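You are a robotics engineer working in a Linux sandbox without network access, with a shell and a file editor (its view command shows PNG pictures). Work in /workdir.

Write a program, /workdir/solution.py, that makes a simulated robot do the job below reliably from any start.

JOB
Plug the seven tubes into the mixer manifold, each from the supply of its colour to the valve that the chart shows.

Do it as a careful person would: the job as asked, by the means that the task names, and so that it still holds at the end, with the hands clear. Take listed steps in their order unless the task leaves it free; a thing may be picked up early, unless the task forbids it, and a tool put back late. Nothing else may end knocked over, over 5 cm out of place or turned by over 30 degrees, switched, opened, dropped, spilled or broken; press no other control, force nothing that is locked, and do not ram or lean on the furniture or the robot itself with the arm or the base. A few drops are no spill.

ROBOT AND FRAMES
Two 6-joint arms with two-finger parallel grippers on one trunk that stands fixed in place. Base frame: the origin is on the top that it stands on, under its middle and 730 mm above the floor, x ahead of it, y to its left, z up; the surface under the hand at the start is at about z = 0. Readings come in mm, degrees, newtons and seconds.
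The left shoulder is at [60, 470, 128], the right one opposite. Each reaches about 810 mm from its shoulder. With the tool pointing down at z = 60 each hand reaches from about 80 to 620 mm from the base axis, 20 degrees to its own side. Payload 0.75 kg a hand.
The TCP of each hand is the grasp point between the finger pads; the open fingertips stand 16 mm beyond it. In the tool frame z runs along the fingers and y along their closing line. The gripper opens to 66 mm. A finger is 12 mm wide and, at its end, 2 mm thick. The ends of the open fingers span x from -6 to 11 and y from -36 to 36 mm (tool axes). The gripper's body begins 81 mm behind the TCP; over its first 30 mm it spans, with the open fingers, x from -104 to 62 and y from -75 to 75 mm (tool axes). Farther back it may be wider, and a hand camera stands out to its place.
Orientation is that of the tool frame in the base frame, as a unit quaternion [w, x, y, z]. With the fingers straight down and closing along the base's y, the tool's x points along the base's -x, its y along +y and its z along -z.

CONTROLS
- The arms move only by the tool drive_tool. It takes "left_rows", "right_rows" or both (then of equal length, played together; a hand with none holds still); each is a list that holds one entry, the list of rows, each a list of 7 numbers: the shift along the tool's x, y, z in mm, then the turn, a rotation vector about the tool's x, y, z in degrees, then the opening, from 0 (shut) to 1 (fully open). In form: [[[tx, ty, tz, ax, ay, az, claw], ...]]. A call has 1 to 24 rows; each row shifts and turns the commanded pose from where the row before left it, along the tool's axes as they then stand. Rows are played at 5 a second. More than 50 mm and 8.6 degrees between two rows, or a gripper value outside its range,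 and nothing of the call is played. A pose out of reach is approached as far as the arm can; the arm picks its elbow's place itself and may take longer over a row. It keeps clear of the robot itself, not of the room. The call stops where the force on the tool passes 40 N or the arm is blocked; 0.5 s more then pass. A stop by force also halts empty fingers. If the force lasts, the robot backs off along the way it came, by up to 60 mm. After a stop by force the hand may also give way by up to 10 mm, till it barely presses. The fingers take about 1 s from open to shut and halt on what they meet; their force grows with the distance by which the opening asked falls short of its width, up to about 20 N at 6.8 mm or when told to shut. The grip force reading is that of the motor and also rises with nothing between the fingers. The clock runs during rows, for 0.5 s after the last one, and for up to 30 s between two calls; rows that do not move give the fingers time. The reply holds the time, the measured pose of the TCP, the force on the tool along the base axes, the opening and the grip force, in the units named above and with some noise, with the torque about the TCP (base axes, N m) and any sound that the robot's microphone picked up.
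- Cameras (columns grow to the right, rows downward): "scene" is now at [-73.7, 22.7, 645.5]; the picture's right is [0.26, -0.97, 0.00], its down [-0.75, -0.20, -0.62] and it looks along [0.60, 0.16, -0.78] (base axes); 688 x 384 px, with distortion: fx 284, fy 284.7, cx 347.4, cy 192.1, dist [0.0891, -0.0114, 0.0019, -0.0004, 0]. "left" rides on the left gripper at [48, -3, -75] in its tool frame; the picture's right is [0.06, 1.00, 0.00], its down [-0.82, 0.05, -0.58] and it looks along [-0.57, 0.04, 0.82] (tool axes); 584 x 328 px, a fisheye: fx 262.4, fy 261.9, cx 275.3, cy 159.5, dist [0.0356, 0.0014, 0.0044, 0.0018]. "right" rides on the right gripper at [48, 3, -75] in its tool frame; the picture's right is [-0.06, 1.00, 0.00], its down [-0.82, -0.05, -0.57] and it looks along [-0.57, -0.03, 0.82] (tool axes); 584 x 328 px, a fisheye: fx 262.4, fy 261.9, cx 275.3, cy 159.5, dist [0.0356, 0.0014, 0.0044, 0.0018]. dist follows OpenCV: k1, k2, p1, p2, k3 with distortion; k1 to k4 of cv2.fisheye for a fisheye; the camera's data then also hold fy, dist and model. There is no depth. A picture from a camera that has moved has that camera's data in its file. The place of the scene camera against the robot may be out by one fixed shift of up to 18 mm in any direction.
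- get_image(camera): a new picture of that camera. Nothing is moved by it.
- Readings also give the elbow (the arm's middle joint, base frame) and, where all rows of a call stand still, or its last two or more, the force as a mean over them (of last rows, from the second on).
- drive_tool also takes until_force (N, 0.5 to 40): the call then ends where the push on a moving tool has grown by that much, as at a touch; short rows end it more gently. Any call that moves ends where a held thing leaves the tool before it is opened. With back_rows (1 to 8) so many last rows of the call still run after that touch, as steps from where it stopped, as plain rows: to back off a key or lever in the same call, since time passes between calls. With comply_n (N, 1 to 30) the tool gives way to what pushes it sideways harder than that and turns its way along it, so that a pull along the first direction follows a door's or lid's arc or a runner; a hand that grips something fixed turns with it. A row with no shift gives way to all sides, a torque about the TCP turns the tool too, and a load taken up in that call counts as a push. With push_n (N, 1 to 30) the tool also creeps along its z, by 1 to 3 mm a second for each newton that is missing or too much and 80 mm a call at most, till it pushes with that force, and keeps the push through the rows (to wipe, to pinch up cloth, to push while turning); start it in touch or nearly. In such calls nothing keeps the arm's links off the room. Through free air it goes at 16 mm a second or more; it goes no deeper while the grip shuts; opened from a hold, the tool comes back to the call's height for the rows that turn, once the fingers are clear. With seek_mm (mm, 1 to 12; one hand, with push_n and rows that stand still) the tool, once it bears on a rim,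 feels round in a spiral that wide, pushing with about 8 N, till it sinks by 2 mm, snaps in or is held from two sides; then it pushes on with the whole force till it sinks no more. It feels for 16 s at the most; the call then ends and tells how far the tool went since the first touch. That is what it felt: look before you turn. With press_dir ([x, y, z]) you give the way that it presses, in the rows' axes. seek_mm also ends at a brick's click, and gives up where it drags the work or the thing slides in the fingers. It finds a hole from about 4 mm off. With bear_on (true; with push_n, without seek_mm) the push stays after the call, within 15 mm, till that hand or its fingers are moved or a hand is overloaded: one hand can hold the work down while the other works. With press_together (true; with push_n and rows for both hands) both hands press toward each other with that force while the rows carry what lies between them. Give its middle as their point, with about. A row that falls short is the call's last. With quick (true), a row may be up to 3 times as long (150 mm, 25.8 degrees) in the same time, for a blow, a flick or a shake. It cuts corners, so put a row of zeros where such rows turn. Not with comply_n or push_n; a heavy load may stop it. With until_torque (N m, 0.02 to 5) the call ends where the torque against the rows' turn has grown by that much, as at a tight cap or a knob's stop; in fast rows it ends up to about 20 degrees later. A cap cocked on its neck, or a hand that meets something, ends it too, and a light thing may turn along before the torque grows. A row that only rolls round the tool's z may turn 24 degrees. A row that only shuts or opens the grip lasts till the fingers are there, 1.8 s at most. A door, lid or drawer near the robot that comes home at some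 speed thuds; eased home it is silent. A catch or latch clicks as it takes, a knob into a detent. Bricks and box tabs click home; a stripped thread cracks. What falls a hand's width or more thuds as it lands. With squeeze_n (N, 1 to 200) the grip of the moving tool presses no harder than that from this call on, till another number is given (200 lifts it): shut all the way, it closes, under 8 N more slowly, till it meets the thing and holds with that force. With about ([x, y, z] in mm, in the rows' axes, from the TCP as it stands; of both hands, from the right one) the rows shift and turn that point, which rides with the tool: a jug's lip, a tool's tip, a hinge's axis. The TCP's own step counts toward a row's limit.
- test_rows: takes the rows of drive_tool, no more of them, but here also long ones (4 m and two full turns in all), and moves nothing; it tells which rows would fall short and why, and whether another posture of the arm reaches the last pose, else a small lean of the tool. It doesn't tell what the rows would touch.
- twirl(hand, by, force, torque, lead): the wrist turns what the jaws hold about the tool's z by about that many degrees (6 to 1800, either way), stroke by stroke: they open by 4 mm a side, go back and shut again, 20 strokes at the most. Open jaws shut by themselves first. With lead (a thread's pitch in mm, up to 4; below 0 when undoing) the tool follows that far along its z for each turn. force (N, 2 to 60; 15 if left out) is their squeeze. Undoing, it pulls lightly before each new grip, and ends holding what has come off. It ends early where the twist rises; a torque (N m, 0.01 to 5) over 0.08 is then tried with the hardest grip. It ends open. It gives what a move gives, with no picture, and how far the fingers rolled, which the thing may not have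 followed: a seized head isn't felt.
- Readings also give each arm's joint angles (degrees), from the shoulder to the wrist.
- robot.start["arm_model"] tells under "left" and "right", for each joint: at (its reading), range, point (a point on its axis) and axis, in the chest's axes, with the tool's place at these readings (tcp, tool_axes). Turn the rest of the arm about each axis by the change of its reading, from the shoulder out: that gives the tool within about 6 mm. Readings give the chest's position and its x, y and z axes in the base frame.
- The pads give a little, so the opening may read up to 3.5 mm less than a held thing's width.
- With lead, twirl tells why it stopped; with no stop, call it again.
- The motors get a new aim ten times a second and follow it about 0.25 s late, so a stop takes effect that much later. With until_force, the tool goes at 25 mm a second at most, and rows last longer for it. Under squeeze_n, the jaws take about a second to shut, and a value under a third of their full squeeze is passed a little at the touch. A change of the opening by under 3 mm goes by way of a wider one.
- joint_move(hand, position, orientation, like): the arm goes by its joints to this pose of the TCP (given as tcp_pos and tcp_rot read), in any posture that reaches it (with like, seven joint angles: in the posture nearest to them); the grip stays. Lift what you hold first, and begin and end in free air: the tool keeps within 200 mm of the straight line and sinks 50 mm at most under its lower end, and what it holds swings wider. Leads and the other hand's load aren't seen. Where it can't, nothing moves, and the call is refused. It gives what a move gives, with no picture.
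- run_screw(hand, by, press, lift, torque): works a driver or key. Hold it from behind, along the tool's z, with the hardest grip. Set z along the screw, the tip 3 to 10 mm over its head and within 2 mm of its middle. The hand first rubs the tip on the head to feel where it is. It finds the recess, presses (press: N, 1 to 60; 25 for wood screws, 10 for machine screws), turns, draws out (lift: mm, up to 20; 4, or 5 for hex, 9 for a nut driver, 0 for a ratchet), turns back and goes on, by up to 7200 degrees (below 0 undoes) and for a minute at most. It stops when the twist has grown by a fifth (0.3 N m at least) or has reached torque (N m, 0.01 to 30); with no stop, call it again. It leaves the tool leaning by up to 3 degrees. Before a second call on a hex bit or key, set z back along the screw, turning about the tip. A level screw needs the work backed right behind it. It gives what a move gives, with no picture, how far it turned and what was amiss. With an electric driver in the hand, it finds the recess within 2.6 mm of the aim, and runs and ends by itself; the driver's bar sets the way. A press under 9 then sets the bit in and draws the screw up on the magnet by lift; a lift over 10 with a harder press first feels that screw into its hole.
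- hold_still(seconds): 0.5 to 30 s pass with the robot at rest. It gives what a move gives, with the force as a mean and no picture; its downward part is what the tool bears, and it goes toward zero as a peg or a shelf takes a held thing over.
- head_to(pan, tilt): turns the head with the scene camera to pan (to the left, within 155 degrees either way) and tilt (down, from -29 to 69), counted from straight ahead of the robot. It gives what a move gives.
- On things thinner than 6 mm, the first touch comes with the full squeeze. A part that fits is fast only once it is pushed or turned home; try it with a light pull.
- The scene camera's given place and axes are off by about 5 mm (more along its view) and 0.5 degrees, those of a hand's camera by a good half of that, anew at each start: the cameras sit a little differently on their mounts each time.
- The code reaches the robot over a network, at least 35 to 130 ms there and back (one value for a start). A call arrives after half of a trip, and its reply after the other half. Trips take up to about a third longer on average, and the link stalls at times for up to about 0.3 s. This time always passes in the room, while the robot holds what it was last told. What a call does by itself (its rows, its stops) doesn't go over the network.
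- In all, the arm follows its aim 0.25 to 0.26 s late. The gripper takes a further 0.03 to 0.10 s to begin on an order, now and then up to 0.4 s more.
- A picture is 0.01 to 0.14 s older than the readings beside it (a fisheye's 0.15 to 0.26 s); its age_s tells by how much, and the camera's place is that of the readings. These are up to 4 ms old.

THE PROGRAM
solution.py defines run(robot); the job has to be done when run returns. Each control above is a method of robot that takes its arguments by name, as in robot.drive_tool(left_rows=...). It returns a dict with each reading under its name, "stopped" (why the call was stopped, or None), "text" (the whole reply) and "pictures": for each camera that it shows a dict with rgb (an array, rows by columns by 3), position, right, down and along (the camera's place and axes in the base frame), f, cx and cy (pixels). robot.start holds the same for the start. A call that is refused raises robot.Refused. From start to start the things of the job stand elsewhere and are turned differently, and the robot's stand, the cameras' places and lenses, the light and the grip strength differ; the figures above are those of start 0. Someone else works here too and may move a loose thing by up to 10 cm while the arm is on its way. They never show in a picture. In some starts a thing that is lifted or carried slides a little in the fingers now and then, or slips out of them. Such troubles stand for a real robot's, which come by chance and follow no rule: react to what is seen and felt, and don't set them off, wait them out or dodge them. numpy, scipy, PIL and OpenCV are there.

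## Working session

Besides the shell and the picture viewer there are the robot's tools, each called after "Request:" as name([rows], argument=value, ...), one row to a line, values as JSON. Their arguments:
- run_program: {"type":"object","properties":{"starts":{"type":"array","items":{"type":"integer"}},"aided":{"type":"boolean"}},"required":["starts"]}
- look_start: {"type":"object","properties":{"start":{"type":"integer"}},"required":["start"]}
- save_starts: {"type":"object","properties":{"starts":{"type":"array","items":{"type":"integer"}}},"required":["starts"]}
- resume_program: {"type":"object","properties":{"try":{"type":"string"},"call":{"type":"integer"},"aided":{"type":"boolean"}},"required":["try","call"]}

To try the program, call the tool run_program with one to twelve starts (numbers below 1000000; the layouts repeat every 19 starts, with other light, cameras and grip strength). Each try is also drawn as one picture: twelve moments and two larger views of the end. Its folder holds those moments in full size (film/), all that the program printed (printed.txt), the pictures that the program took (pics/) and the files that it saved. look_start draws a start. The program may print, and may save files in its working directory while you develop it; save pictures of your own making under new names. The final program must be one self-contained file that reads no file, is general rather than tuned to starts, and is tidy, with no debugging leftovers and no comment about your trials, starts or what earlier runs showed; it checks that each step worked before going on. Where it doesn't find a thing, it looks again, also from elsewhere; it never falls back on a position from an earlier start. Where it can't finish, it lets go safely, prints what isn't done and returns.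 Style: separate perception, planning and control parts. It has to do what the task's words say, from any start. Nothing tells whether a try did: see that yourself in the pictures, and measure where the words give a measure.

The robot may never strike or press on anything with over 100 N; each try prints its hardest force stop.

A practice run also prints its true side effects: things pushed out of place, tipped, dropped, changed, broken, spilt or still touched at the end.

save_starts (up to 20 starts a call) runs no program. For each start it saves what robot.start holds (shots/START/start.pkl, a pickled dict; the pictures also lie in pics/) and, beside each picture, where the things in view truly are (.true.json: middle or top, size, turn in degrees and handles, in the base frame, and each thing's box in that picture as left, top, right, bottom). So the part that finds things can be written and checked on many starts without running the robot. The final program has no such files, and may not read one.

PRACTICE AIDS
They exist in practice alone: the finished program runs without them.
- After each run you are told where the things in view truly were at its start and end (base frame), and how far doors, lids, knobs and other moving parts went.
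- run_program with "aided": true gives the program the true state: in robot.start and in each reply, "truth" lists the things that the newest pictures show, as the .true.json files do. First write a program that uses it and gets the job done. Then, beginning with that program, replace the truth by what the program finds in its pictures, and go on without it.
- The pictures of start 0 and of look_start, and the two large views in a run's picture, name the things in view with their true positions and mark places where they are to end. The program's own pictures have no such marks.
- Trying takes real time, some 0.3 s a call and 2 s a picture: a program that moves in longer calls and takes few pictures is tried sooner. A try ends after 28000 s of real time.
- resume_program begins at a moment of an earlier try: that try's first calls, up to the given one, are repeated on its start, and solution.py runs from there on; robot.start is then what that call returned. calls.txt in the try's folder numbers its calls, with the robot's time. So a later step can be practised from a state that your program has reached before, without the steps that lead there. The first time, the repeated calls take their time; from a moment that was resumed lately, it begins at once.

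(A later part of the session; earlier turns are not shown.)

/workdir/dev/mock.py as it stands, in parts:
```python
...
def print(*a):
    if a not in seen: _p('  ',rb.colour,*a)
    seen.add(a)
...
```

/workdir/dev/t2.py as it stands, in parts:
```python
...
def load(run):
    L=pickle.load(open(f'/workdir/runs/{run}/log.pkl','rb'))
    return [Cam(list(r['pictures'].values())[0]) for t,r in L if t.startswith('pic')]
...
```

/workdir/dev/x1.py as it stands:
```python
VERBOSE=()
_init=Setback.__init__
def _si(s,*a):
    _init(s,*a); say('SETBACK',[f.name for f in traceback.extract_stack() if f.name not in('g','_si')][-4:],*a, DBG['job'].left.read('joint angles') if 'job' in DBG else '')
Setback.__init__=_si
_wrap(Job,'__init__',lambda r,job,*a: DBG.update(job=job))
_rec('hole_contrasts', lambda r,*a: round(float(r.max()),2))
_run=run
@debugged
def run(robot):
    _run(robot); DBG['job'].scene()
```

```bash
cd /workdir; ls runs | tail -5; ls runs/033_start46; sed -n 58,90p runs/033_start46/calls.txt | cut -c1-400; cat runs/033_start46/printed.txt | cut -c1-250 | tail -50; cat dev/moves.py; cat dev/dbg.py; cat dev/x4.py; cat dev/b4.sh
```

```text
030_start46
031_start46
032_start33
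032_start46
033_start46
calls.txt
film
film.png
log.pkl
pics
printed.txt
solution.py
58 100.9 s get_image
59 101.8 s drive_tool
60 101.9 s get_image
61 102.8 s drive_tool
62 102.9 s get_image
63 103.8 s drive_tool
64 103.9 s get_image
65 106.0 s drive_tool
66 106.1 s get_image
67 107.9 s drive_tool
68 108.1 s get_image
69 112.0 s drive_tool
70 112.1 s get_image
71 117.7 s drive_tool
72 123.1 s drive_tool
73 125.0 s drive_tool
74 125.9 s joint_move
75 129.6 s drive_tool
76 130.5 s joint_move
77 131.7 s drive_tool
78 133.4 s drive_tool
79 133.5 s get_image
80 137.8 s drive_tool
81 142.7 s drive_tool
82 142.9 s get_image
83 149.3 s drive_tool
84 150.6 s drive_tool
85 150.7 s get_image
86 152.2 s drive_tool
87 152.3 s get_image
88 158.6 s drive_tool
89 159.6 s drive_tool
90 159.8 s get_image
[9 12] track_manifold (1, '[-10.3   4.1  -5.3] [-0.4  2.7 -2.2]')
[11 16] track_manifold (2, '[-2.2  5.3  2.2] [ 0.2  0.  -0.1]')
[13 20] track_manifold (3, '[-6.8 -2.9 -2.7] [-0.  -0.5  0.1]')
[15 23] track_manifold (4, '[-0.2 -0.7  0.3] [0.  0.2 0.1]')
[18 32] track_manifold (5, '[ 0.1  0.4 -0.2] [ 0.1  0.  -0. ]')
[18 32] cal [ 0.   0.5 -0.3 -1.9 -2.5  2.9] [ 51.9  -3.7 -79.6] [345.3 194.3  32.7] [0.4 0.4 0.2 0.6 0.2]
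[20 35] track_manifold (6, '[ 0.2 -0.2  0.5] [ 0.  -0.1 -0.3]')
[20 35] cal [ 0.   0.4 -0.4 -1.9 -2.4  2.9] [ 51.9  -3.6 -79.6] [345.2 194.2  33.4] [0.3 0.3 0.3 0.7 0.4 0.6]
[22 38] track_manifold (7, '[-0.4 -0.   0.2] [-0.   0.1 -0.1]')
[22 38] cal [ 0.   0.4 -0.4 -1.9 -2.3  2.9] [ 51.8  -3.5 -79.7] [345.1 194.3  33.7] [0.3 0.3 0.3 0.6 0.4 0.5 0.3]
[26 52] track_manifold (8, '[-11.4  -0.9   6.9] [ 1.2 -1.1 -2. ]')
[28 57] track_manifold (9, '[-8.4 -7.2 -4.7] [-0.1  0.3 -0.1]')
[30 60] track_manifold (10, '[-2.5 -6.9  1.7] [ 0.5 -0.7 -1.1]')
[32 64] track_manifold (11, '[-6.2 -4.3  0.1] [-0.2 -1.  -1.1]')
[34 69] track_manifold (12, '[-6.7 -3.9  0.3] [ 0.  -0.7 -1.1]')
[34 69] cal [-0.9 -0.2 -0.4  0.9  0.6 -2.7] [ 44.7   2.9 -69.5] [338.4 190.1  33.8] [0.2 0.3 0.6 0.5 0.2]
[40 82] plan_draw green grip [229.2 113.7  17. ] z [  0.   0. -10.] end [  87.4 -107.5   26.7] M [340.2 189.4  33.7] -2
[41 84]    l [229.2 113.7  67. ] err [ 1.3  1.7 -2.6] F [ 1.4 -4.9 -1.3] w 27.9 o [1.  1.9 0.4]
[43 86]    l [229.2 113.7  35. ] err [ 0.2  2.4 -1.6] F [ 0.5 -0.8  1.9] w 27.9 o [0.4 0.5 1.2]
[44 88]    l [229.2 113.7  18.5] err [1.2 0.2 0.8] F [ 0.3 -0.6  2.3] w 27.9 o [0.4 1.3 0.6]
[45 88]    l [229.2 113.7  17.5] err [0.7 0.  0.4] F [ 0.4 -1.2  1.4] w 27.9 o [0.6 1.7 0.1]
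[46 89]    l [229.2 113.7  16.5] err [ 0.9 -0.4  0.5] F [ 0.  -0.9  1.7] w 27.9 o [0.9 0.7 0.4]
[47 90]    l [229.2 113.7  15.5] err [ 0.9 -0.3  1. ] F [0.8 0.1 6.8] w 27.9 o [ 0.7  1.3 -0.1]
[48 91]    l [229.2 113.7  15.5] err [ 0.5 -1.8  0.9] F [-0.5 -0.1  4.6] w 13.9 o [1.1 0.5 0.4]
[49 95]    r [336.4  16.6  66.7] err [ 1.2 -0.7 -5.1] F [-1.9 -3.1  1. ] w 66.0 o [-0.2 -1.1  5.1]
[51 98]    r [337.5  48.9  43.1] err [ 1.5 -1.   0.9] F [-2.2 -3.2  1.4] w 66.0 o [-0.3 -0.9  5.5]
[53 99]    r [337.5  48.9  42.1] err [ 2.2 -0.2  2. ] F [-1.  -1.5  2.1] w 66.0 o [0.2 0.  6.1]
[55 100]    r [337.5  48.9  41.1] err [2.3 0.1 2. ] F [-0.7 -0.4  1.8] w 66.0 o [-1.4 -0.6  5.6]
[57 101]    r [337.5  48.9  40.1] err [ 1.8 -0.5  1.2] F [ 0.2 -0.9  1. ] w 66.0 o [ 0.  -1.   6.5]
[59 102]    r [337.5  48.9  39.1] err [ 1.3 -0.9 -0.3] F [-0.2 -1.4  2.5] w 66.0 o [ 0.1 -0.8  6. ]
[61 103]    r [337.5  48.9  38.1] err [ 1.5 -0.9  0.8] F [-0.8 -1.6  3.3] w 66.0 o [ 0.3 -1.2  5.7]
[63 104]    r [337.5  48.9  37.1] err [ 1.6 -0.9  1.8] F [ 0.3 -3.1  5. ] w 66.0 o [ 0.  -1.6  5.4]
[65 106]    r [338.   62.9  37.1] err [ 0.  -1.3  1.6] F [ -4.5 -11.    5.7] w 66.0 o [ 0.5 -0.7  5.5]
[67 108]    r [338.   62.9  37.1] err [ 1.2 -0.7  2.7] F [ -4.3 -11.1  -9.3] w 66.0 o [-0.2  0.1  6.3]
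[69 112]    r [338.1  64.9  67.1] err [  1.2  -3.1 -25.9] F [  2.9  -1.3 -21.5] w 66.0 o [ 0.2 -0.5  5.8]
[74 126] SETBACK ['pull_free', 'move', 'follow', 'play'] the left arm fell short: stopped in row 7 (left hand): the arm was blocked; the commanded pose is now the measured one [ 75.2  45.8   0.   58.6  -2.2  82.2 146.3]
[76 130] SETBACK ['manifold_raised', 'move', 'follow', 'play'] the right arm fell short: stopped in row 16 (right hand): the force on the tool passed its limit at 42 N (the readings are from after the stop); the commanded pose is now the measured one
[77 132]    l [200.8 -45.4  21.4] err [ 2.4  1.6 -3.4] F [ 0.  -0.9 -0.3] w 27.5 o [-1.6 -2.   7.3]
[78 133]    l [198.3 -49.6  71.2] err [ 1.   0.1 -2.4] F [-0.7  0.5 -2.1] w 27.5 o [-0.8 -2.3  6.4]
Setback: the right arm fell short: stopped in row 16 (right hand): the force on the tool passed its limit at 42 N (the readings are from after the stop); the commanded pose is now the measured one.
[87 152] track_manifold (30, '[-3.1 -1.1  0.6] [-0.  -0.8  0.9]')
[87 152] track_manifold (31, '[ 0.1 -0.4 -0.1] [-0.1 -0.  -0. ]')
[91 160] real 146.06003332138062
                                                                                                                                                                                                                                                          
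exec(open('/workdir/dev/lib.py').read())
L=Log(sys.argv[1]); a,b=int(sys.argv[2]),int(sys.argv[3]); np.set_printoptions(precision=1)
for side,n,qc,qr,qg,s,trim,F,T,w,e in L.d['moves']:
    if a<=n<=b: print(n,side[0],Kinematics(shot(0),side).pose(qr).p.round(),'q',qr.round(),'c-q',qc-qr,'err',e,'F',F.round(),w)


# ---- development only ----
import pickle, time, traceback, functools
np.set_printoptions(precision=1, suppress=True, linewidth=200)
DBG = dict(views=[], moves=[], calls=[], truth=[], t=0)
def _wrap(owner, name, after):
    f = owner[name] if isinstance(owner, dict) else getattr(owner, name)
    def g(*a, **k):
        r = f(*a, **k); after(r, *a, **k); return r
    if isinstance(owner, dict): owner[name] = g
    else: setattr(owner, name, g)
class Tap:
    def __init__(s, robot): s.r = robot; s.start = robot.start; s.Refused = robot.Refused; s.n = 0
    def __getattr__(s, name):
        def g(**k):
            r = getattr(s.r, name)(**k); s.n += 1; DBG['n'] = s.n
            DBG['truth'] = r.get('truth', []); DBG['t'] = r.get('time', DBG['t'])
            for l in r['text'].split('\n'):
                if l.startswith('heard'): say(l)
            return r
        return g
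def say(*a): print('[%d %.0f]' % (DBG.get('n', 0), DBG['t']), *a)
def _view(v, owner):
    v.id = len(DBG['views']); arm = isinstance(owner, Arm)
    DBG['views'].append(dict(png=cv2.imencode('.png', v.rgb)[1], pose=(v.pose.p, v.pose.R), focal=v.focal, centre=v.centre, dist=v.dist, fisheye=v.fisheye,
        tool=(owner.pose.p, owner.pose.R) if arm else None, width=owner.width if arm else None, truth=DBG['truth'], n=DBG['n'], where=[f.name for f in traceback.extract_stack() if f.name not in ('g', '_view')][-3:]))
def _plain(x):
    if isinstance(x, View): return ('view', x.id, x.pose.p, x.pose.R, bool(x.clear.all()))
    if isinstance(x, Pose): return ('pose', x.p, x.R)
    if isinstance(x, Tube): return ('tube', x.colour, x.points, x.seen)
    if isinstance(x, Room): return ('room', _plain(vars(x)))
    if isinstance(x, (list, tuple)): return [_plain(y) for y in x]
    if isinstance(x, dict): return {k: _plain(y) for k, y in x.items()}
    return None if callable(x) or isinstance(x, Kinematics) else x
def _true(colour, plug):
    P = [t for t in DBG['truth'] if t['name'] == colour + ' plug']
    if not P or plug is None: return ''
    t = min(P, key=lambda t: length(t['centre'] - plug.p))
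    return 'err %s tilt %.0f/%s' % (plug(3 * Z) - t['centre'], angle_between(plug.R[:, 2], -Z), t.get('tilt'))
def _rec(name, show=None):
    def after(r, *a, **k):
        DBG['calls'].append((name, DBG['n'], _plain(a), _plain(r)))
        m = show and show(r, *a)
        if m is not None and m is not False: say(name, m)
    if name in globals(): _wrap(globals(), name, after)
def _ids(vs): return [v.id for v in vs]
_wrap(Arm, 'look', _view); _wrap(Job, 'scene', _view)
def _move(r, arm, aims):
    DBG['moves'].append((arm.side, DBG['n'], arm.model.joints(arm.aim), arm.model.joints(arm.reported), arm.model.joints(arm.goal) - arm.offsets, arm.sense.copy(), arm.trim.copy(),
                         arm.read('contact_force'), arm.read('ft_torque'), arm.width, arm.pose.p - arm.goal.p))
    if VERBOSE and any(f.name in VERBOSE for f in traceback.extract_stack()): say('  ', arm.side[0], arm.goal.p, 'err', arm.pose.p - arm.goal.p, 'F', arm.read('contact_force'), 'w', arm.width, 'o', np.array(arm.reading[('left' if arm.side=='right' else 'right')+'_contact_force']))
_wrap(Arm, 'play', _move)
_rec('fit_plug', lambda r, v, c, *a: not v[0].clear.all() and not any(f.name == 'find_hanging_plug' for f in traceback.extract_stack()) and '%s %s %s pin %s score %.2f %s' % (_ids(v), c, r[0].p, r[0].R[:, 2] * 10, r[1], '' if v[0].clear.all() else _true(c, r[0])))
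_rec('find_held_plug', lambda r, v, c, g: '%s %s %s slant %.1f score %.2f %s' % (_ids(v), c, r[0].p, angle_between(r[0].R[:, 2], Z), r[1], _true(c, DBG['job'].left.pose * r[0])))
_rec('find_hanging_plug', lambda r, v, c, s, *a: r[0] and 'az %.0f dist %.0f z %.0f score %.2f %s' % (bearing(r[0].p - s) % 360, length(level(r[0].p - s)), r[0].p[2], r[1], _true(c, r[0])))
_rec('track_manifold', lambda r, v, g, *a: (v.id, r and '%s %s' % (r.p - g.p, turn_vector(r.R @ g.R.T))))
_rec('trace_tube')
_rec('plan_draw', lambda r, room, m, t: '%s grip %s z %s end %s M %s %.0f' % (t.colour, r[0].p, r[0].R[:, 2] * 10, r[-1].p, room.manifold.p, bearing(room.manifold.R[:, 0])))
_rec('lies_on', lambda r, a, b: (a.colour, b.colour, bool(r)))
_rec('plan_carry', lambda r, room, m, t, p: r and '%s grip %s z %s release %s over %d' % (t.colour, r[0][0].p, r[0][0].R[:, 2] * 10, r[0][3].p, r[1]))
_wrap(globals(), 'calibrate', lambda r, m, mt, s, *a: len(s) > 4 and say('cal', r[0], r[1].p, r[2].p, r[3]))
VERBOSE = False
def debugged(body):
    def run(robot):
        t0 = time.time()
        try:
            body(Tap(robot))
        except Exception as e:
            say([(f.name, f.lineno) for f in traceback.extract_tb(e.__traceback__) if f.name != 'g'][2:], repr(e))
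        finally:
            DBG.pop('job', None); pickle.dump(DBG, open('log.pkl', 'wb'))
        say('real', time.time() - t0); print(' ' * 3000)
    return run
VERBOSE=('pull_free',)
@debugged
def run(robot):
    job=DBG['job']=Job(robot); job.prepare(); job.attempt(job.clear_manifold); job.survey()

def _pic(r,arm,*a,**k):
    if any(f.name=='pull_free' for f in traceback.extract_stack()) and DBG['job'].right.goal.p[1]>-20: DBG['job'].right.look()
_wrap(Arm,'follow',_pic)
cd /workdir; bash dev/build.sh dev/dbg.py dev/x1.py dev/x4.py; sed -i 's/for _ in range(12):/for _ in range(%s):/' solution.py; sed -i "s/range(%s)/range(${1:-4})/" solution.py
```

```bash
cd /workdir; cat src/00_head.py src/30_kinematics.py src/32_room.py
```

```text
"""Plugs seven tubes into the mixer manifold as its chart shows.

Each tube is first laid out on the free table in front of the manifold. The left hand takes one
plug at a slant, so that its camera looks along the plug, and presses it into the supply; the
other plug then hangs toward the robot, where it is taken in the same way and pressed into the
valve. Lengths are in mm and angles in degrees.
"""
import contextlib
import copy
import re
from dataclasses import dataclass
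from functools import cached_property
from itertools import product

import cv2
import numpy as np
from scipy import ndimage
from scipy.optimize import least_squares, linear_sum_assignment
from scipy.spatial import cKDTree
from scipy.spatial.transform import Rotation

# ======================================================================================
# Geometry
# ======================================================================================

X, Y, Z = np.eye(3)


class Setback(Exception):
    """A step did not work; the job goes on from what is then seen."""


def unit(v):
    v = np.asarray(v, float)
    return v / np.maximum(np.linalg.norm(v, axis=-1, keepdims=True), 1e-9)


def turn(axis, degrees):
    return cv2.Rodrigues(unit(axis) * np.radians(degrees))[0]


def turn_by(vector):
    return Rotation.from_rotvec(vector, degrees=True).as_matrix()


def turn_vector(rotation):
    return Rotation.from_matrix(rotation).as_rotvec(degrees=True)


def heading(degrees):
    a = np.radians(degrees)
    return np.stack([np.cos(a), np.sin(a), np.zeros_like(a)], -1)


def bearing(v):
    return np.degrees(np.arctan2(v[..., 1], v[..., 0]))


def wrap(degrees):
    return (degrees + 180.0) % 360.0 - 180.0


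def angle_between(a, b):
    return np.degrees(np.arccos(np.clip(np.sum(unit(a) * unit(b), -1), -1, 1)))


def turn_onto(a, b):
    """The smallest rotation that takes direction a to direction b."""
    return turn(np.cross(a, b), angle_between(a, b))


def ramp(value, zero, one):
    return np.clip((value - zero) / (one - zero), 0, 1)


def length(v):
    return np.linalg.norm(v, axis=-1)


def level(v, z=0.0):
    return np.asarray(v, float) * [1, 1, 0] + z * Z


@dataclass
class Pose:
    p: np.ndarray
    R: np.ndarray

    def __call__(self, points):
        return np.asarray(points, float) @ self.R.T + self.p

    def __mul__(self, other):
        return Pose(self(other.p), self.R @ other.R)

    def inverse(self):
        return Pose(-self.R.T @ self.p, self.R.T)

    def local(self, points):
        return (np.asarray(points, float) - self.p) @ self.R

    def shifted(self, by):
        return Pose(self.p + by, self.R)

    def swung(self, pivot, degrees):
        return Pose(pivot, turn(Z, degrees)) * self.shifted(-pivot)

    def backed(self, distance):
        return self.shifted(-distance * self.R[:, 2])


# ======================================================================================
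# The things of the job
# ======================================================================================

# Manifold frame: origin in the middle of its top, x from the valves to the supplies.
SUPPLY, VALVE = 0, 1
SOCKETS = np.array([[[x, 38.0 * (3 - i), 0.0] for i in range(7)] for x in (36.0, -36.0)])
RING_RADIUS, HOLE_RADIUS = 14.1, 4.2
MANIFOLD_HEIGHT = 32.0
MANIFOLD_HALF = np.array([74.0, 139.0])

SIDE_WALL, BACK_WALL = 615.0, 680.0

# A finger as its camera sees it, in the tool frame, with y counted from the pad.
FINGER_OUTLINE = [(7.5, 0, 17), (17, 24, -33), (24, 27, -42), (24, 60, -72), (-9, 0, -72), (-7, 0, -25),
                  (-2.5, 0, 17)]
FINGERTIP = np.array([2.5, 0.0, 17.0])

# Chart frame: origin on the table under the fourth disc, x up the sheet.
DISCS = np.array([[[x, 51.0 * (3 - i), 0.0] for i in range(7)] for x in (221.0, 86.0)])
CHART_SLOPE, CHART_LENGTH, CHART_SIDES = 59.0, 310.0, (-186.0, 233.0)

# Colours relative to the grey of the table.
PAINTS = {"brown": (0.63, 0.39, 0.27), "white": (1.27, 1.27, 1.25), "yellow": (1.25, 1.03, 0.22),
          "green": (0.40, 0.92, 0.48), "orange": (1.30, 0.65, 0.20), "blue": (0.28, 0.58, 1.10),
          "red": (1.15, 0.28, 0.26)}
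COLOURS = list(PAINTS)

# A plug's frame: origin in the middle of its eight-sided body, z toward the pin, y across flats.
BODY_HALF, BODY_RADIUS, PIN_TIP, SLEEVE_END = 11.0, 7.5, 25.0, -19.0
TUBE_RADIUS, PLUG_SPACING = 3.0, 238.0
TUBE_OPENING, PLUG_OPENING = 20.0, 28.0


# ======================================================================================
# Planning
# ======================================================================================

class Kinematics:
    """A six-joint arm with a ball wrist, elbow up."""

    def __init__(self, start, side):
        model = start["arm_model"][side]
        point, at = np.array(model["point"], float), model["at"]
        self.shoulder = point[1] + np.round(start["chest position"])
        self.sense = np.sign(model["axis"][0][2])
        self.lengths = np.linalg.norm(np.diff([point[1], point[3], point[5], model["tcp"]], axis=0), axis=1)
        upper = turn(Z, -self.sense * at[0]) @ (point[3] - point[1])
        self.crank = np.degrees(np.arctan2(upper[0], upper[2])) - at[1]
        self.limits = np.delete(model["range"], 2, axis=0)

    def pose(self, q):
        waist = turn(Z, self.sense * q[0])
        upper, fore = waist @ turn(Y, q[1] + self.crank), waist @ turn(Y, q[1] + q[2])
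        R = fore @ turn(Z, self.sense * q[3]) @ turn(Y, q[4]) @ turn(Z, self.sense * q[5])
        return Pose(self.shoulder + self.lengths @ [upper[:, 2], fore[:, 2], R[:, 2]], R)

    def joints(self, pose):
        a, b, c = self.lengths
        wrist = pose.p - c * pose.R[:, 2] - self.shoulder
        d = np.clip(np.linalg.norm(wrist), 50, a + b - 0.01)
        slope = angle_between(wrist, Z)
        upper = slope - np.degrees(np.arccos((a * a + d * d - b * b) / (2 * a * d)))
        fore = slope + np.degrees(np.arccos((b * b + d * d - a * a) / (2 * b * d)))
        W = (turn(Z, bearing(wrist)) @ turn(Y, fore)).T @ pose.R
        return np.array([self.sense * bearing(wrist), upper - self.crank, fore - upper + self.crank,
                         self.sense * bearing(W[:, 2]), angle_between(W[:, 2], Z),
                         self.sense * bearing(W[2] * [-1, 1, 1])])

    def torques(self, q, force):
        """The joint torques (N m) with which the tool exerts this force."""
        levers = [self.pose(q + 0.01 * joint).p for joint in np.eye(6)] - self.pose(q).p
        return levers @ force / np.radians(0.01) / 1000

    def margin(self, pose):
        """Degrees left to a joint limit, a stretched or folded arm, a straight wrist or the wall."""
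        q = self.joints(pose)
        elbow = self.shoulder + self.lengths[0] * np.sin(np.radians(q[1])) * heading(self.sense * q[0])
        wrist = pose.p - self.lengths[2] * pose.R[:, 2]
        return min((q - self.limits[:, 0]).min(), (self.limits[:, 1] - q).min(), q[2] - self.crank - 15, 162 - q[2],
                   q[4] - 10, (SIDE_WALL - 60 - elbow[1]) / 5, (length(level(wrist - self.shoulder)) - 60) / 3)


def grip_axes(pin, side, slant):
    """Tool axes for a plug whose pin points along pin, with the hand slanted toward side."""
    pin = unit(pin)
    side = unit(side - np.dot(side, pin) * pin)
    c, s = np.cos(np.radians(slant)), np.sin(np.radians(slant))
    z, x = c * pin - s * side, -s * pin - c * side
    return np.column_stack([x, np.cross(z, x), z])


def upright_axes(camera_bearing, lean=0.0):
    """Fingers down, the camera on the given side of them; they lean toward it by lean."""
    return turn(Z, camera_bearing) @ turn(Y, -lean) @ np.diag([1.0, -1.0, -1.0])


def box_distance(points, low, high):
    beyond = np.maximum(np.asarray(low) - points, points - np.asarray(high))
    return length(np.maximum(beyond, 0)) + np.minimum(beyond.max(-1), 0)


def hand_balls(width):
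    """Balls (x, y, z, radius in the tool frame) that fill the hand."""
    finger = np.array([(-0.5, 1, 15, 2), (5.5, 1, 15, 2), (2.5, 2, 6, 5), (2.5, 5, -4, 8), (3, 9, -18, 11),
                       (8, 14, -42, 17), (0, 22, -72, 21)]) + [0, width / 2, 0, 0]
    body = [(0, -28, -98, 30), (0, 28, -98, 30), (50, 0, -80, 16), (-82, 0, -108, 29), (-45, 0, -115, 24),
            (0, 0, -145, 36), (0, 0, -200, 42)]
    return np.vstack([finger, finger * [1, -1, 1, 1], body])


def tube_balls(points):
    """Balls along a tube, from pin to pin."""
    ends = [points[i] + np.outer([5, 10, 16, 22], unit(points[i] - points[j])) for i, j in ((0, 5), (-1, -6))]
    points = np.vstack([points, *ends])
    in_plug = length(points[:, None] - [end[0] for end in ends]).min(1) < 14
    return np.column_stack([points, np.where(in_plug, BODY_RADIUS, TUBE_RADIUS)])


def drooping_balls(grip, overhang):
    """Balls in the tool frame along a tube that hangs from the fingers to both sides."""
    reach = np.linspace(-overhang, overhang, 13)[:, None]
    return np.insert(0.85 * (reach * unit(level(grip.R[:, 0])) - np.abs(reach) * Z) @ grip.R, 3, 10, axis=1)


def bent_tube(first, second):
    """The likely course of a tube between two plug poses."""
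    t = np.linspace(0, 1, 100)[:, None]
    a, b = first(SLEEVE_END * Z), second(SLEEVE_END * Z)
    for handle in range(30, 160, 4):
        c, d = a - handle * first.R[:, 2], b - handle * second.R[:, 2]
        curve = (1 - t) ** 3 * a + 3 * t * (1 - t) * ((1 - t) * c + t * d) + t ** 3 * b
        if length(np.diff(curve, axis=0)).sum() > PLUG_SPACING + 2 * SLEEVE_END:
            break
    return np.vstack([np.linspace(first.p, a, 10), curve, np.linspace(b, second.p, 10)])


class Room:
    """What is known of the bench: the fixtures, and where each tube lies or is plugged."""

    LIMITS = np.array([(-60, -470, -1e3), (BACK_WALL, SIDE_WALL, 1e3)])

    def __init__(self):
        self.manifold = self.chart = None
        self.supplies, self.valves = [], []
        self.courses = {}
        self.plugged = {}

    def socket_of(self, colour, row):
        return row, (self.supplies, self.valves)[row].index(colour)

    def seat(self, socket):
        """The pose of a plug that is home in the socket."""
        return self.manifold * Pose(SOCKETS[socket] + BODY_HALF * Z, plug_axes(-Z, X))

    def move_manifold(self, pose):
        shift, self.manifold = pose * self.manifold.inverse(), pose
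        self.courses.update({colour: shift(self.courses[colour]) for colour in self.plugged.values()})

    def footprint_distance(self, points):
        return box_distance(self.manifold.local(points)[:, :2], -MANIFOLD_HALF, MANIFOLD_HALF)

    def pinned_points(self, tube):
        return tube.points[(self.footprint_distance(tube.points) < 2.5) & (tube.points[:, 2] < 12)]

    def solid_distance(self, points):
        half = np.append(MANIFOLD_HALF, 0)
        distances = [
            -box_distance(points, *self.LIMITS),
            box_distance(self.manifold.local(points), -half - 80 * Z, half),
            box_distance(self.chart.local(points), (-100, CHART_SIDES[0], -200), (CHART_LENGTH, CHART_SIDES[1], 5)),
            length(points[..., :2]) - 50,
            box_distance(np.abs(points), (0, 365, -50), (165, 575, 80))]
        return np.min(distances, axis=0)

    def tube_distance(self, points, skip=()):
        balls = [tube_balls(course) for colour, course in self.courses.items() if colour not in skip]
        if not balls:
            return np.full(np.shape(points)[:-1], 1e3)
        balls = np.vstack(balls)
        distance, nearest = cKDTree(balls[:, :3]).query(points)
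        return distance - balls[nearest, 3]

    def clearances(self, tools, balls, skip=()):
        """For each tool pose, the distance of the hand's balls from solid things and from tubes."""
        centres, radii = np.array([tool(balls[:, :3]) for tool in tools]), balls[:, 3]
        above = np.where(radii > 15, centres[..., 2], 1e3)
        return ((np.minimum(self.solid_distance(centres), above) - radii).min(1),
                (self.tube_distance(centres, skip) - radii).min(1))


def direct_path(model, start, goal, step=30.0):
    """Poses that swing evenly round the shoulder, with the wrist's joints turning evenly too."""
    q0, q1 = model.joints(start), model.joints(goal)
    ends = np.array([start.p, goal.p]) - level(model.shoulder)
    polar = np.column_stack([length(level(ends)), bearing(ends), ends[:, 2]])
    count = int(max(length(goal.p - start.p) / step, np.abs(q1 - q0).max() / 12)) + 1
    while True:
        path = [Pose(level(model.shoulder + radius * heading(angle), z), model.pose(q).R)
                for (radius, angle, z), q in zip(np.linspace(*polar, count + 1), np.linspace(q0, q1, count + 1))]
        swing = max(length(turn_vector(a.R.T @ b.R)) for a, b in zip(path, path[1:])) / min(7.5, step / 2)
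        if swing <= 1:
            return path[1:]
        count = int(count * swing) + 1


def path_through(model, stops, step=30.0):
    legs = [(a, b) for a, b in zip(stops, stops[1:]) if not (np.allclose(a.p, b.p) and np.allclose(a.R, b.R))]
    return [pose for a, b in legs for pose in direct_path(model, a, b, step)] or stops[-1:]


def detours(room, model, start, goal):
    """Lists of stops between two poses, from the shortest way to the widest."""
    def upright(pose):
        out = level(pose.p - model.shoulder)
        return Pose(pose.p + max(320 - length(out), 0) * unit(out), turn_onto(pose.R[:, 2], -Z) @ pose.R)

    outer = max(room.manifold.local([start.p, goal.p])[:, 1], key=abs)
    corner = room.manifold(np.append((MANIFOLD_HALF + 70) * [-1, np.sign(outer)], 0))
    lifted = [[Pose(level(end.p, max(end.p[2], top)), end.R) for end in (start, goal)] for top in range(20, 330, 50)]
    yield from lifted
    for a, b in lifted:
        across = direct_path(model, a, b)
        middle = across[len(across) // 2]
        inward = 70 * unit(level(room.manifold(-150 * X) - middle.p))
        yield from ([a, Pose(level(corner, max(a.p[2], b.p[2])), middle.R), b], [a, upright(middle), b], [a], [b],
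                    [a, a.shifted(inward), b.shifted(inward), b], [upright(a), b], [a, upright(b)],
                    [upright(a), upright(b)])


def plan_route(room, model, start, goal, balls, step):
    """The first path that keeps the hand clear, or else the one that comes nearest to it."""
    need = np.minimum(np.min(room.clearances([start, goal], balls), axis=0) - 3, 25)
    least = min(model.margin(start) - 2, 0)
    routes = []
    for stops in detours(room, model, start, goal):
        if min(map(model.margin, stops)) < least:
            continue
        path = path_through(model, [start, *stops, goal], step)
        places = np.array([pose.p for pose in path])
        wanted = np.min([need[i] + 0.15 * length(places - end.p) for i, end in enumerate((start, goal))], axis=0)
        clearances = room.clearances(path, balls)
        if clearances[0].min() < min(*need, 0) - 10 or min(map(model.margin, path)) < least:
            continue
        solid, loose = clearances - np.minimum(wanted, 25)
        slack = min(solid.min(), 0.5 * loose.min())
        if slack >= 0:
            return path
        routes.append((slack, path))
    if not routes:
        raise Setback("the arm has no free way")
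    return max(routes, key=lambda route: route[0] - 0.03 * len(route[1]))[1]
```

```bash
cd /workdir; for f in dev/x2.py dev/x3.py dev/x5.py dev/x1.py dev/p4.sh dev/t17.py; do echo "## $f"; cat $f; done; grep -n "def pull_free" -A32 keep/src_025/60_job.py; grep -n "def plan_pull" -A40 keep/src_025/33_grips.py; ls shots; cat dev/lib.py
```

```text
## dev/x2.py
@debugged
def run(robot):
    job=DBG['job']=Job(robot); arm=job.left
    np.set_printoptions(precision=2)
    R=grip_axes(-Z,Y,42); g=Pose(np.array([420.,120,190]),R)
    arm.move(Pose(np.array([340.,300,300]),R),g.shifted(40*Z),g)
    def pr(): print(arm.model.joints(arm.aim)-arm.model.joints(arm.reported), arm.sense.round().astype(int), arm.pose.p-arm.goal.p, np.delete(arm.read('joint angles'),2)-arm.model.joints(arm.reported))
    for i in range(14):
        arm.follow([g.shifted(-2*i*Z)]); pr()
    print('rest')
    for i in range(4):
        arm.follow([arm.goal]); pr()
    print('hold')
    for i in range(3):
        arm.reading=robot.hold_still(seconds=2); pr()
    print('limit')
    q=arm.model.joints(arm.goal.shifted(100*Z))
    for a in (150,170,179,170,150):
        q[5]=a; arm.move(arm.model.pose(q)); pr(); print([l for l in arm.reading['text'].split('\n') if not l.startswith(('left_','right_','chest','head','time'))])
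## dev/x3.py
@debugged
def run(robot):
    job=DBG['job']=Job(robot); job.prepare(); arm=job.left; room=job.room
    for colour in ['orange','green','yellow','white','brown']:
        place=None
        while place is None: place=job.carry(colour,job.survey())
        held=job.take_from_table(colour,place)
        upright = plug_axes(-Z, Y); start = arm.goal * held; c=np.array([330.,130,270])
        for stop in [start.shifted([0, -20, 150]), Pose(level(start.p, 250) + [40, -60, 0], turn_onto(Z, [-1, -1, 1.2]) @ upright),Pose(c,turn(Y,-30)@upright)]:
            arm.move(stop * held.inverse(), step=15)
        held=job.see_held(colour,held,[arm.look()])
        def az():
            r=robot.get_image(camera='scene'); h=(arm.pose*held).p
            P=[np.array(t['centre']) for t in r['truth'] if t['name']==colour+' plug' and length(t['centre']-h)>60]
            return round(bearing(P[0]-h)%360) if P else None
        out=[]
        for a in (180,270,340):
            arm.move(Pose(c,turn(np.cross(Z,heading(a)),20)@upright)*held.inverse(),step=15,rest=5); o=[az()]
            arm.move(Pose(c,upright)*held.inverse(),step=8,rest=5); o.append(az())
            robot.hold_still(seconds=10); o.append(az()); out.append(o)
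        say('HANG',colour,out)
        for a in (270,200):
            arm.move(Pose(c,turn(np.cross(Z,heading(a)),25)@upright)*held.inverse(),step=15,rest=5)
        seat=room.seat(room.socket_of(colour,SUPPLY))
        for stop in [Pose(level(seat.p, 260) - 30 * X, turn(Y, -35) @ upright), Pose(level(seat.p, 130), turn(Y, -15) @ upright)]:
            arm.move(stop * held.inverse(), step=15)
        job.insert(colour, held, room.socket_of(colour,SUPPLY), 90)
        job.plug_valve(colour)
## dev/x5.py
def run(robot):
    room=Room(); arm=Arm(robot,'right',room)
    arm.opening=66.0
    for eye in ((200,-130,110),(200,-110,60),(290,-100,60)):
        arm.move(view_pose(arm.mount,np.array(eye,float),np.array([265,55,45.]),-Z),rest=2)
        arm.picture()
    robot.get_image(camera='scene')
## dev/x1.py
VERBOSE=()
_init=Setback.__init__
def _si(s,*a):
    _init(s,*a); say('SETBACK',[f.name for f in traceback.extract_stack() if f.name not in('g','_si')][-4:],*a, DBG['job'].left.read('joint angles') if 'job' in DBG else '')
Setback.__init__=_si
_wrap(Job,'__init__',lambda r,job,*a: DBG.update(job=job))
_rec('hole_contrasts', lambda r,*a: round(float(r.max()),2))
_run=run
@debugged
def run(robot):
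    _run(robot); DBG['job'].scene()
## dev/p4.sh
cd /workdir; n=$(ls runs | tail -1 | cut -c1-3); python3 dev/scenes.py 4 $(ls runs | grep ^$n | sed "s/$/:${S:-0}:-1/"); for d in runs/${n}_*; do echo == $d; grep -v -e track_man -e ' cal ' -e '^Setback' -e lies_on -e plan_carry $d/printed.txt | tr -s ' ' | tr -d "'" | sed 's/SETBACK \[[a-z_, ]*\]//;s/ o \[.*//' | cut -c1-170 | awk -v k=${1:-3} '($3!="l" && $3!="r") || NR%k==0'; done
## dev/t17.py
exec(open('/workdir/dev/lib.py').read())
K={s:Kinematics(shot(0),s) for s in('left','right')}
cases=[]
for d in sorted(glob.glob('/workdir/runs/0[23][0-9]_*')):
    if int(d.split('start')[1])%19!=8: continue
    try: L=Log(os.path.basename(d))
    except Exception: continue
    for nm,n,a,r in L.d['calls']:
        if nm in('plan_pull','plan_release','plan_draw'):
            a=L.un(a); cases.append((L.name,a[0],[x for x in a if isinstance(x,Tube)][0])); break
for name,room,tube in cases:
    pry=plan_pry(room,K['right'])
    try:
        st=plan_draw(room,K['left'],tube)
        print(name,'gap %.1f'%(room.manifold(-139*Y)[2]-room.manifold(139*Y)[2]),K['right'].joints(pry).round(),np.ravel(room.clearances([pry.backed(14)],hand_balls(66),['green'])).round(),st[0](FINGERTIP).round(),st[0].R[:,2],st[-1].p.round(),K['left'].joints(st[-1]).round(),np.min(room.clearances(path_through(K['left'],st),hand_balls(14),['green']),axis=1).round())
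    except Setback as e: print('  ',e)
198:    def pull_free(self, tube):
199-        """One hand holds the manifold down while the other draws the tube out from under it."""
200-        room = self.room
201-        on_the_left = room.manifold.local(room.pinned_points(tube))[:, 1].mean() > 0
202-        puller, holder = (self.left, self.right) if on_the_left else (self.right, self.left)
203-        press, grip, path = plan_pull(room, puller.model, tube, holder.model)
204-        self.stand_clear()
205-        holder.opening = 0.0
206-        holder.travel(press.backed(30))
207-        with self.gripping(holder, 0.0):
208-            holder.approach(press, step=5)
209-            holder.follow([press], force=-18 * Z)
210-            with self.gripping(puller, TUBE_OPENING + 10):
211-                self.take_tube(puller, tube, grip)
212-                puller.haul(path)
213-                puller.move(puller.pose, puller.pose.shifted((25 - puller.pose(FINGERTIP)[2]) * Z), step=12)
214-
215-    def take_tube(self, arm, tube, grip):
216-        arm.opening = TUBE_OPENING
217-        arm.travel(grip.backed(50))
218-        if not still_there(arm.look(), tube, grip(FINGERTIP)):
219-            raise Setback(f"the {tube.colour} tube has moved")
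220-        arm.approach(grip.backed(18), step=12)
221-        arm.approach(grip.shifted(1.5 * Z), step=5)
222-        arm.lower_to_touch(4)
223-        if not 2 < arm.grip(1.0) < 9:
224-            raise Setback(f"the fingers missed the {tube.colour} tube")
225-        del self.room.courses[tube.colour]
226-
227-    @contextlib.contextmanager
228-    def gripping(self, arm, opening):
229-        """Ends with the hand open and drawn back; after a setback its load first goes back its way."""
230-        way = []
122:def plan_pull(room, model, tube, holder):
123-    """For a pinned tube: where to press the manifold, a grip, and a path that draws the tube out.
124-
125-    The gripped end is swung round till it points away from the manifold, so that the other plug
126-    can slide along its side, and is drawn upward at a slant, which takes weight off the tube.
127-    """
128-    under = room.pinned_points(tube)
129-    away = unit(level(under.mean(0) - room.manifold.p))
130-    draw = 30 - room.footprint_distance(under).min()
131-    far_side = np.clip(-150 * away @ room.manifold.R[:, :2], 12 - MANIFOLD_HALF, MANIFOLD_HALF - 12)
132-    R = upright_axes(180)
133-    press = leant_into_reach(holder, Pose(room.manifold(np.append(far_side, 0)) - R @ FINGERTIP, R))
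134-    for grip, i in tube_grips(room, tube, off_middle=45):
135-        pivot = level(under[length(under - grip.p).argmax()])
136-        radius = level(tube.points[i] - pivot)
137-        swing = wrap(bearing(away) - bearing(radius))
138-        path = [grip.swung(pivot, part * swing).shifted((20 + 0.25 * part * length(radius)) * Z)
139-                for part in np.linspace(0, 1, 36)]
140-        path += [path[-1].shifted(far * unit(away + Z)) for far in np.arange(4, draw, 4)]
141-        path = [leant_into_reach(model, pose) for pose in path]
142-        if (press and all(path) and can_approach(model, grip) and room.clearances(path, hand_balls(6))[0].min() > -2
143-                and np.abs(np.diff([model.joints(pose) for pose in path], axis=0)).max() < 90):
144-            return press, grip, path
145-    raise Setback(f"the {tube.colour} tube cannot be drawn from under the manifold")
146-
147-
148-def lies_on(upper, lower):
149-    """Whether the first tube crosses on top of the second."""
150-    a, b = tube_balls(upper.points), tube_balls(lower.points)
151-    overlap = a[:, None, 3] + b[:, 3] - 2 - length(a[:, None, :2] - b[:, :2])
152-    i, j = np.nonzero(overlap > max(0, overlap.max() - 2))
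153-    if not len(i):
154-        return False
155-    seen = [np.append(tube.seen, np.repeat(tube.seen[[0, -1]], 4)) for tube in (upper, lower)]
156-    return np.mean(np.clip(a[i, 2] - b[j, 2], -6, 6) / 12 + seen[0][i] - seen[1][j]) > 0
157-
158-
159-def plan_hanging_grip(room, model, colour, plug, supply):
160-    """The side from which the hand can best take a hanging plug; None if there is none."""
161-    pin, options = plug.R[:, 2], []
162-    for roll in range(-90, 91, 15):
0
1
10
11
12
13
14
15
16
17
18
19
2
3
4
5
6
7
8
9
import glob,pickle,sys,os,json
for _f in sorted(glob.glob('/workdir/src/*.py')): exec(compile(open(_f).read(),_f,'exec'))
sys.path.append('/workdir/dev')
from mont import mont
np.set_printoptions(precision=2,suppress=True,linewidth=200)
def shot(s): return pickle.load(open(f'/workdir/shots/{s}/start.pkl','rb'))
def up(rgb,k): return cv2.resize(np.ascontiguousarray(rgb[:,:,::-1]),None,fx=k,fy=k,interpolation=cv2.INTER_CUBIC)
def dots(im,uv,k,col=(255,0,255),r=1,off=(0,0)):
    for u in uv.reshape(-1,2):
        if np.all(np.abs(u)<5000): cv2.circle(im,tuple(int(v) for v in np.round((u-off+.5)*k-.5)),r,col,-1)
def rays(v,uv):
    uv=np.asarray(uv,float).reshape(-1,1,2); K=np.array([[v.focal[0],0,v.centre[0]],[0,v.focal[1],v.centre[1]],[0,0,1]])
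    n=(cv2.fisheye.undistortPoints(uv,K,v.dist[:4]) if v.fisheye else cv2.undistortPoints(uv,K,v.dist)).reshape(-1,2)
    return unit(np.c_[n,np.ones(len(n))])@v.pose.R.T
def tcp(r,side='left'): return Pose(np.array(r[side+'_tcp_pos'],float),Rotation.from_quat(np.roll(r[side+'_tcp_rot'],-1)).as_matrix())
def calviews(s):
    """calibrated views of run 010"""
    K,x,N=pickle.load(open('/workdir/dev/sol.pkl','rb'))[s]; M=pickle.load(open('/workdir/dev/cal.pkl','rb'))[s][0]
    Mt=Pose(M.p+[x[0],x[1],x[15]],turn_by([x[16],x[17],x[2]])@M.R)
    L=pickle.load(open(f'/workdir/runs/010_start{s}/log.pkl','rb')); V=[]
    for tag,r,p in L[1:]:
        v=View(p['pictures']['left']); T=K.pose(K.joints(tcp(r))+x[3:9]); v.pose=T*Pose(x[9:12],turn_by(x[12:15]))*N; v.hide_fingers(T,66); v.truth=p.get('truth'); V.append(v)
    sc=View(L[0][2]['pictures']['scene']); F=find_manifold(sc); sc.pose.p+=Mt.p-F.p; sc.truth=L[0][2].get('truth')
    return Mt,sc,V
class Log:
    def __init__(s,run):
        s.dir=sorted(glob.glob(f'/workdir/runs/{run}'))[-1]; s.d=pickle.load(open(s.dir+'/log.pkl','rb')); s.name=os.path.basename(s.dir)
    def view(s,i):
        d=s.d['views'][i]; v=View.__new__(View); v.rgb=cv2.imdecode(d['png'],1); v.pose=Pose(*d['pose']); v.id=i
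        for k in('focal','centre','dist','fisheye','truth','n','where','width'): setattr(v,k,d[k])
        v.clear=np.pad(np.ones(np.array(v.rgb.shape[:2])-4,np.float32),2)
        if d['tool']: v.tool=Pose(*d['tool']); v.hide_fingers(v.tool,d['width'])
        return v
    def un(s,x):
        if isinstance(x,tuple):
            if x[0]=='view':
                v=s.view(x[1]); v.pose=Pose(x[2],x[3]); return v.riding(v.pose) if x[4] else v
            if x[0]=='room':
                r=Room(); vars(r).update(s.un(x[1])); return r
            return Pose(*x[1:]) if x[0]=='pose' else Tube(*x[1:])
        if isinstance(x,list): return [s.un(y) for y in x]
        if isinstance(x,dict): return {k:s.un(y) for k,y in x.items()}
        return x
    def calls(s,name,colour=None,ns=None):
        for nm,n,a,r in s.d['calls']:
            if nm==name and (colour is None or a[1]==colour) and (ns is None or n in ns): yield n,s.un(a),s.un(r)
def draw_plug(v,plug,half=45,k=3,col=(255,0,255),others=()):
    c=np.round(v.project(plug.p)).astype(int); im=up(cv2.getRectSubPix(v.rgb,(2*half+1,2*half+1),tuple(map(float,c))),k)
    for pl,cc in [(plug,col)]+[(o,(255,255,0)) for o in others]:
        p,al,f1,f2,_,sh=PLUG_EDGES[:6]; e=pl.local(v.pose.p)-p; f=((e*f1).sum(1)>0).astype(int)+((e*f2).sum(1)>0); m=(f==1)|((f==2)&(sh>0))
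        dots(im,v.project(pl(p[m])),k,cc,1,c-half)
    return im

def draw_held(v,plug,half=40,k=4):
    c=np.round(v.project(plug.p)).astype(int); im=up(cv2.getRectSubPix(v.rgb,(2*half+1,2*half+1),tuple(map(float,c))),k)
    dots(im,v.project(plug(HELD_EDGES[0])),k,(255,255,0),1,c-half); return im
def rooms():
    for s,(a,b,c,d) in pickle.load(open('/workdir/dev/rooms.pkl','rb')).items():
        r=Room(); r.manifold=Pose(a,b); r.chart=Pose(c,d); r.supplies=COLOURS; r.valves=['white','green','brown','yellow','blue','red','orange']; yield s,r
```

```bash
cd /workdir; python3 - <<'E'
import json,glob
for s in (8,14):
    for f in sorted(glob.glob(f'shots/{s}/pics/*scene*.true.json')):
        print(f)
        d=json.load(open(f))
        for t in (d if isinstance(d,list) else d.get('things',d)):
            print('  ',{k:v for k,v in t.items() if k not in('box',)})
E
```

```text
shots/8/pics/000_scene.true.json
   {'name': 'brown tube', 'centre': [220.0, 338.0, 6.0], 'corners': [[127.0, 296.0, 7.0], [127.0, 296.0, 7.0], [313.0, 380.0, 9.0], [313.0, 380.0, 9.0]], 'top_z': 9.0}
   {'name': 'brown plug', 'centre': [109.0, 288.0, 7.0], 'size': [15.0, 15.0, 44.0], 'yaw': 114.0, 'tilt': 90, 'foot_top_z': [0.0, 15.0]}
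   {'name': 'brown plug', 'centre': [331.0, 388.0, 8.0], 'size': [15.0, 15.0, 44.0], 'yaw': 115.0, 'tilt': 88, 'foot_top_z': [-1.0, 16.0]}
   {'name': 'white tube', 'centre': [267.0, -118.0, 6.0], 'corners': [[178.0, -167.0, 7.0], [178.0, -167.0, 7.0], [356.0, -68.0, 9.0], [356.0, -68.0, 9.0]], 'top_z': 9.0}
   {'name': 'white plug', 'centre': [160.0, -176.0, 7.0], 'size': [15.0, 15.0, 44.0], 'yaw': 118.0, 'tilt': 90, 'foot_top_z': [0.0, 15.0]}
   {'name': 'white plug', 'centre': [374.0, -58.0, 8.0], 'size': [15.0, 15.0, 44.0], 'yaw': 120.0, 'tilt': 87, 'foot_top_z': [-1.0, 16.0]}
   {'name': 'yellow tube', 'centre': [409.0, 530.0, 5.0], 'corners': [[307.0, 523.0, 7.0], [307.0, 523.0, 7.0], [511.0, 537.0, 7.0], [511.0, 537.0, 7.0]], 'top_z': 8.0}
   {'name': 'yellow plug', 'centre': [287.0, 522.0, 7.0], 'size': [15.0, 15.0, 44.0], 'yaw': 94.0, 'tilt': 90, 'foot_top_z': [0.0, 15.0]}
   {'name': 'yellow plug', 'centre': [531.0, 538.0, 7.0], 'size': [15.0, 15.0, 44.0], 'yaw': 94.0, 'tilt': 90, 'foot_top_z': [0.0, 15.0]}
   {'name': 'green tube', 'centre': [329.0, 115.0, 6.0], 'corners': [[226.0, 115.0, 16.0], [226.0, 115.0, 16.0], [433.0, 114.0, 14.0], [433.0, 114.0, 14.0]], 'top_z': 16.0}
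   {'name': 'green plug', 'centre': [207.0, 115.0, 21.0], 'size': [15.0, 15.0, 44.0], 'yaw': 89.0, 'tilt': 105, 'foot_top_z': [7.0, 35.0]}
   {'name': 'green plug', 'centre': [453.0, 115.0, 18.0], 'size': [15.0, 15.0, 44.0], 'yaw': 94.0, 'tilt': 102, 'foot_top_z': [6.0, 30.0]}
   {'name': 'orange tube', 'centre': [315.0, 374.0, 5.0], 'corners': [[213.0, 378.0, 7.0], [417.0, 369.0, 7.0], [417.0, 369.0, 7.0], [213.0, 378.0, 7.0]], 'top_z': 8.0}
   {'name': 'orange plug', 'centre': [193.0, 379.0, 7.0], 'size': [15.0, 15.0, 44.0], 'yaw': 88.0, 'tilt': 90, 'foot_top_z': [0.0, 15.0]}
   {'name': 'orange plug', 'centre': [437.0, 369.0, 7.0], 'size': [15.0, 15.0, 44.0], 'yaw': 88.0, 'tilt': 90, 'foot_top_z': [0.0, 15.0]}
   {'name': 'blue tube', 'centre': [331.0, -79.0, 5.0], 'corners': [[239.0, -34.0, 7.0], [425.0, -118.0, 7.0], [425.0, -118.0, 7.0], [239.0, -34.0, 7.0]], 'top_z': 8.0}
shots/14/pics/000_scene.true.json
   {'name': 'brown tube', 'centre': [288.0, 309.0, 30.0], 'corners': [[233.0, 226.0, 18.0], [233.0, 226.0, 18.0], [344.0, 392.0, 18.0], [344.0, 392.0, 18.0]], 'top_z': 37.0}
   {'name': 'brown plug', 'centre': [224.0, 210.0, 11.0], 'size': [15.0, 15.0, 44.0], 'yaw': 138.0, 'tilt': 69, 'foot_top_z': [-6.0, 28.0]}
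   {'name': 'brown plug', 'centre': [355.0, 407.0, 11.0], 'size': [15.0, 15.0, 44.0], 'yaw': 152.0, 'tilt': 70, 'foot_top_z': [-6.0, 28.0]}
   {'name': 'white tube', 'centre': [405.0, -131.0, 5.0], 'corners': [[304.0, -127.0, 7.0], [507.0, -136.0, 7.0], [507.0, -136.0, 7.0], [304.0, -127.0, 7.0]], 'top_z': 8.0}
   {'name': 'white plug', 'centre': [284.0, -126.0, 7.0], 'size': [15.0, 15.0, 44.0], 'yaw': 87.0, 'tilt': 90, 'foot_top_z': [0.0, 15.0]}
   {'name': 'white plug', 'centre': [527.0, -137.0, 7.0], 'size': [15.0, 15.0, 44.0], 'yaw': 87.0, 'tilt': 90, 'foot_top_z': [0.0, 15.0]}
   {'name': 'yellow tube', 'centre': [307.0, 474.0, 5.0], 'corners': [[211.0, 440.0, 7.0], [211.0, 440.0, 7.0], [403.0, 509.0, 7.0], [403.0, 509.0, 7.0]], 'top_z': 8.0}
   {'name': 'yellow plug', 'centre': [192.0, 433.0, 7.0], 'size': [15.0, 15.0, 44.0], 'yaw': 110.0, 'tilt': 90, 'foot_top_z': [0.0, 15.0]}
   {'name': 'yellow plug', 'centre': [422.0, 516.0, 7.0], 'size': [15.0, 15.0, 44.0], 'yaw': 110.0, 'tilt': 90, 'foot_top_z': [0.0, 15.0]}
   {'name': 'green tube', 'centre': [375.0, 18.0, 24.0], 'corners': [[284.0, 61.0, 42.0], [468.0, -22.0, 11.0], [468.0, -22.0, 11.0], [284.0, 61.0, 42.0]], 'top_z': 42.0}
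   {'name': 'green plug', 'centre': [266.0, 69.0, 43.0], 'size': [15.0, 15.0, 44.0], 'yaw': 67.0, 'tilt': 94, 'foot_top_z': [32.0, 54.0]}
   {'name': 'green plug', 'centre': [486.0, -30.0, 9.0], 'size': [15.0, 15.0, 44.0], 'yaw': 69.0, 'tilt': 83, 'foot_top_z': [-3.0, 21.0]}
   {'name': 'orange tube', 'centre': [382.0, 397.0, 5.0], 'corners': [[280.0, 404.0, 9.0], [484.0, 391.0, 7.0], [484.0, 391.0, 7.0], [280.0, 404.0, 9.0]], 'top_z': 9.0}
   {'name': 'orange plug', 'centre': [261.0, 406.0, 8.0], 'size': [15.0, 15.0, 44.0], 'yaw': 84.0, 'tilt': 88, 'foot_top_z': [-1.0, 16.0]}
   {'name': 'orange plug', 'centre': [504.0, 390.0, 7.0], 'size': [15.0, 15.0, 44.0], 'yaw': 88.0, 'tilt': 90, 'foot_top_z': [0.0, 15.0]}
   {'name': 'blue tube', 'centre': [362.0, 10.0, 4.0], 'corners': [[278.0, -48.0, 8.0], [278.0, -48.0, 8.0], [447.0, 65.0, 7.0], [447.0, 65.0, 7.0]], 'top_z': 8.0}
```

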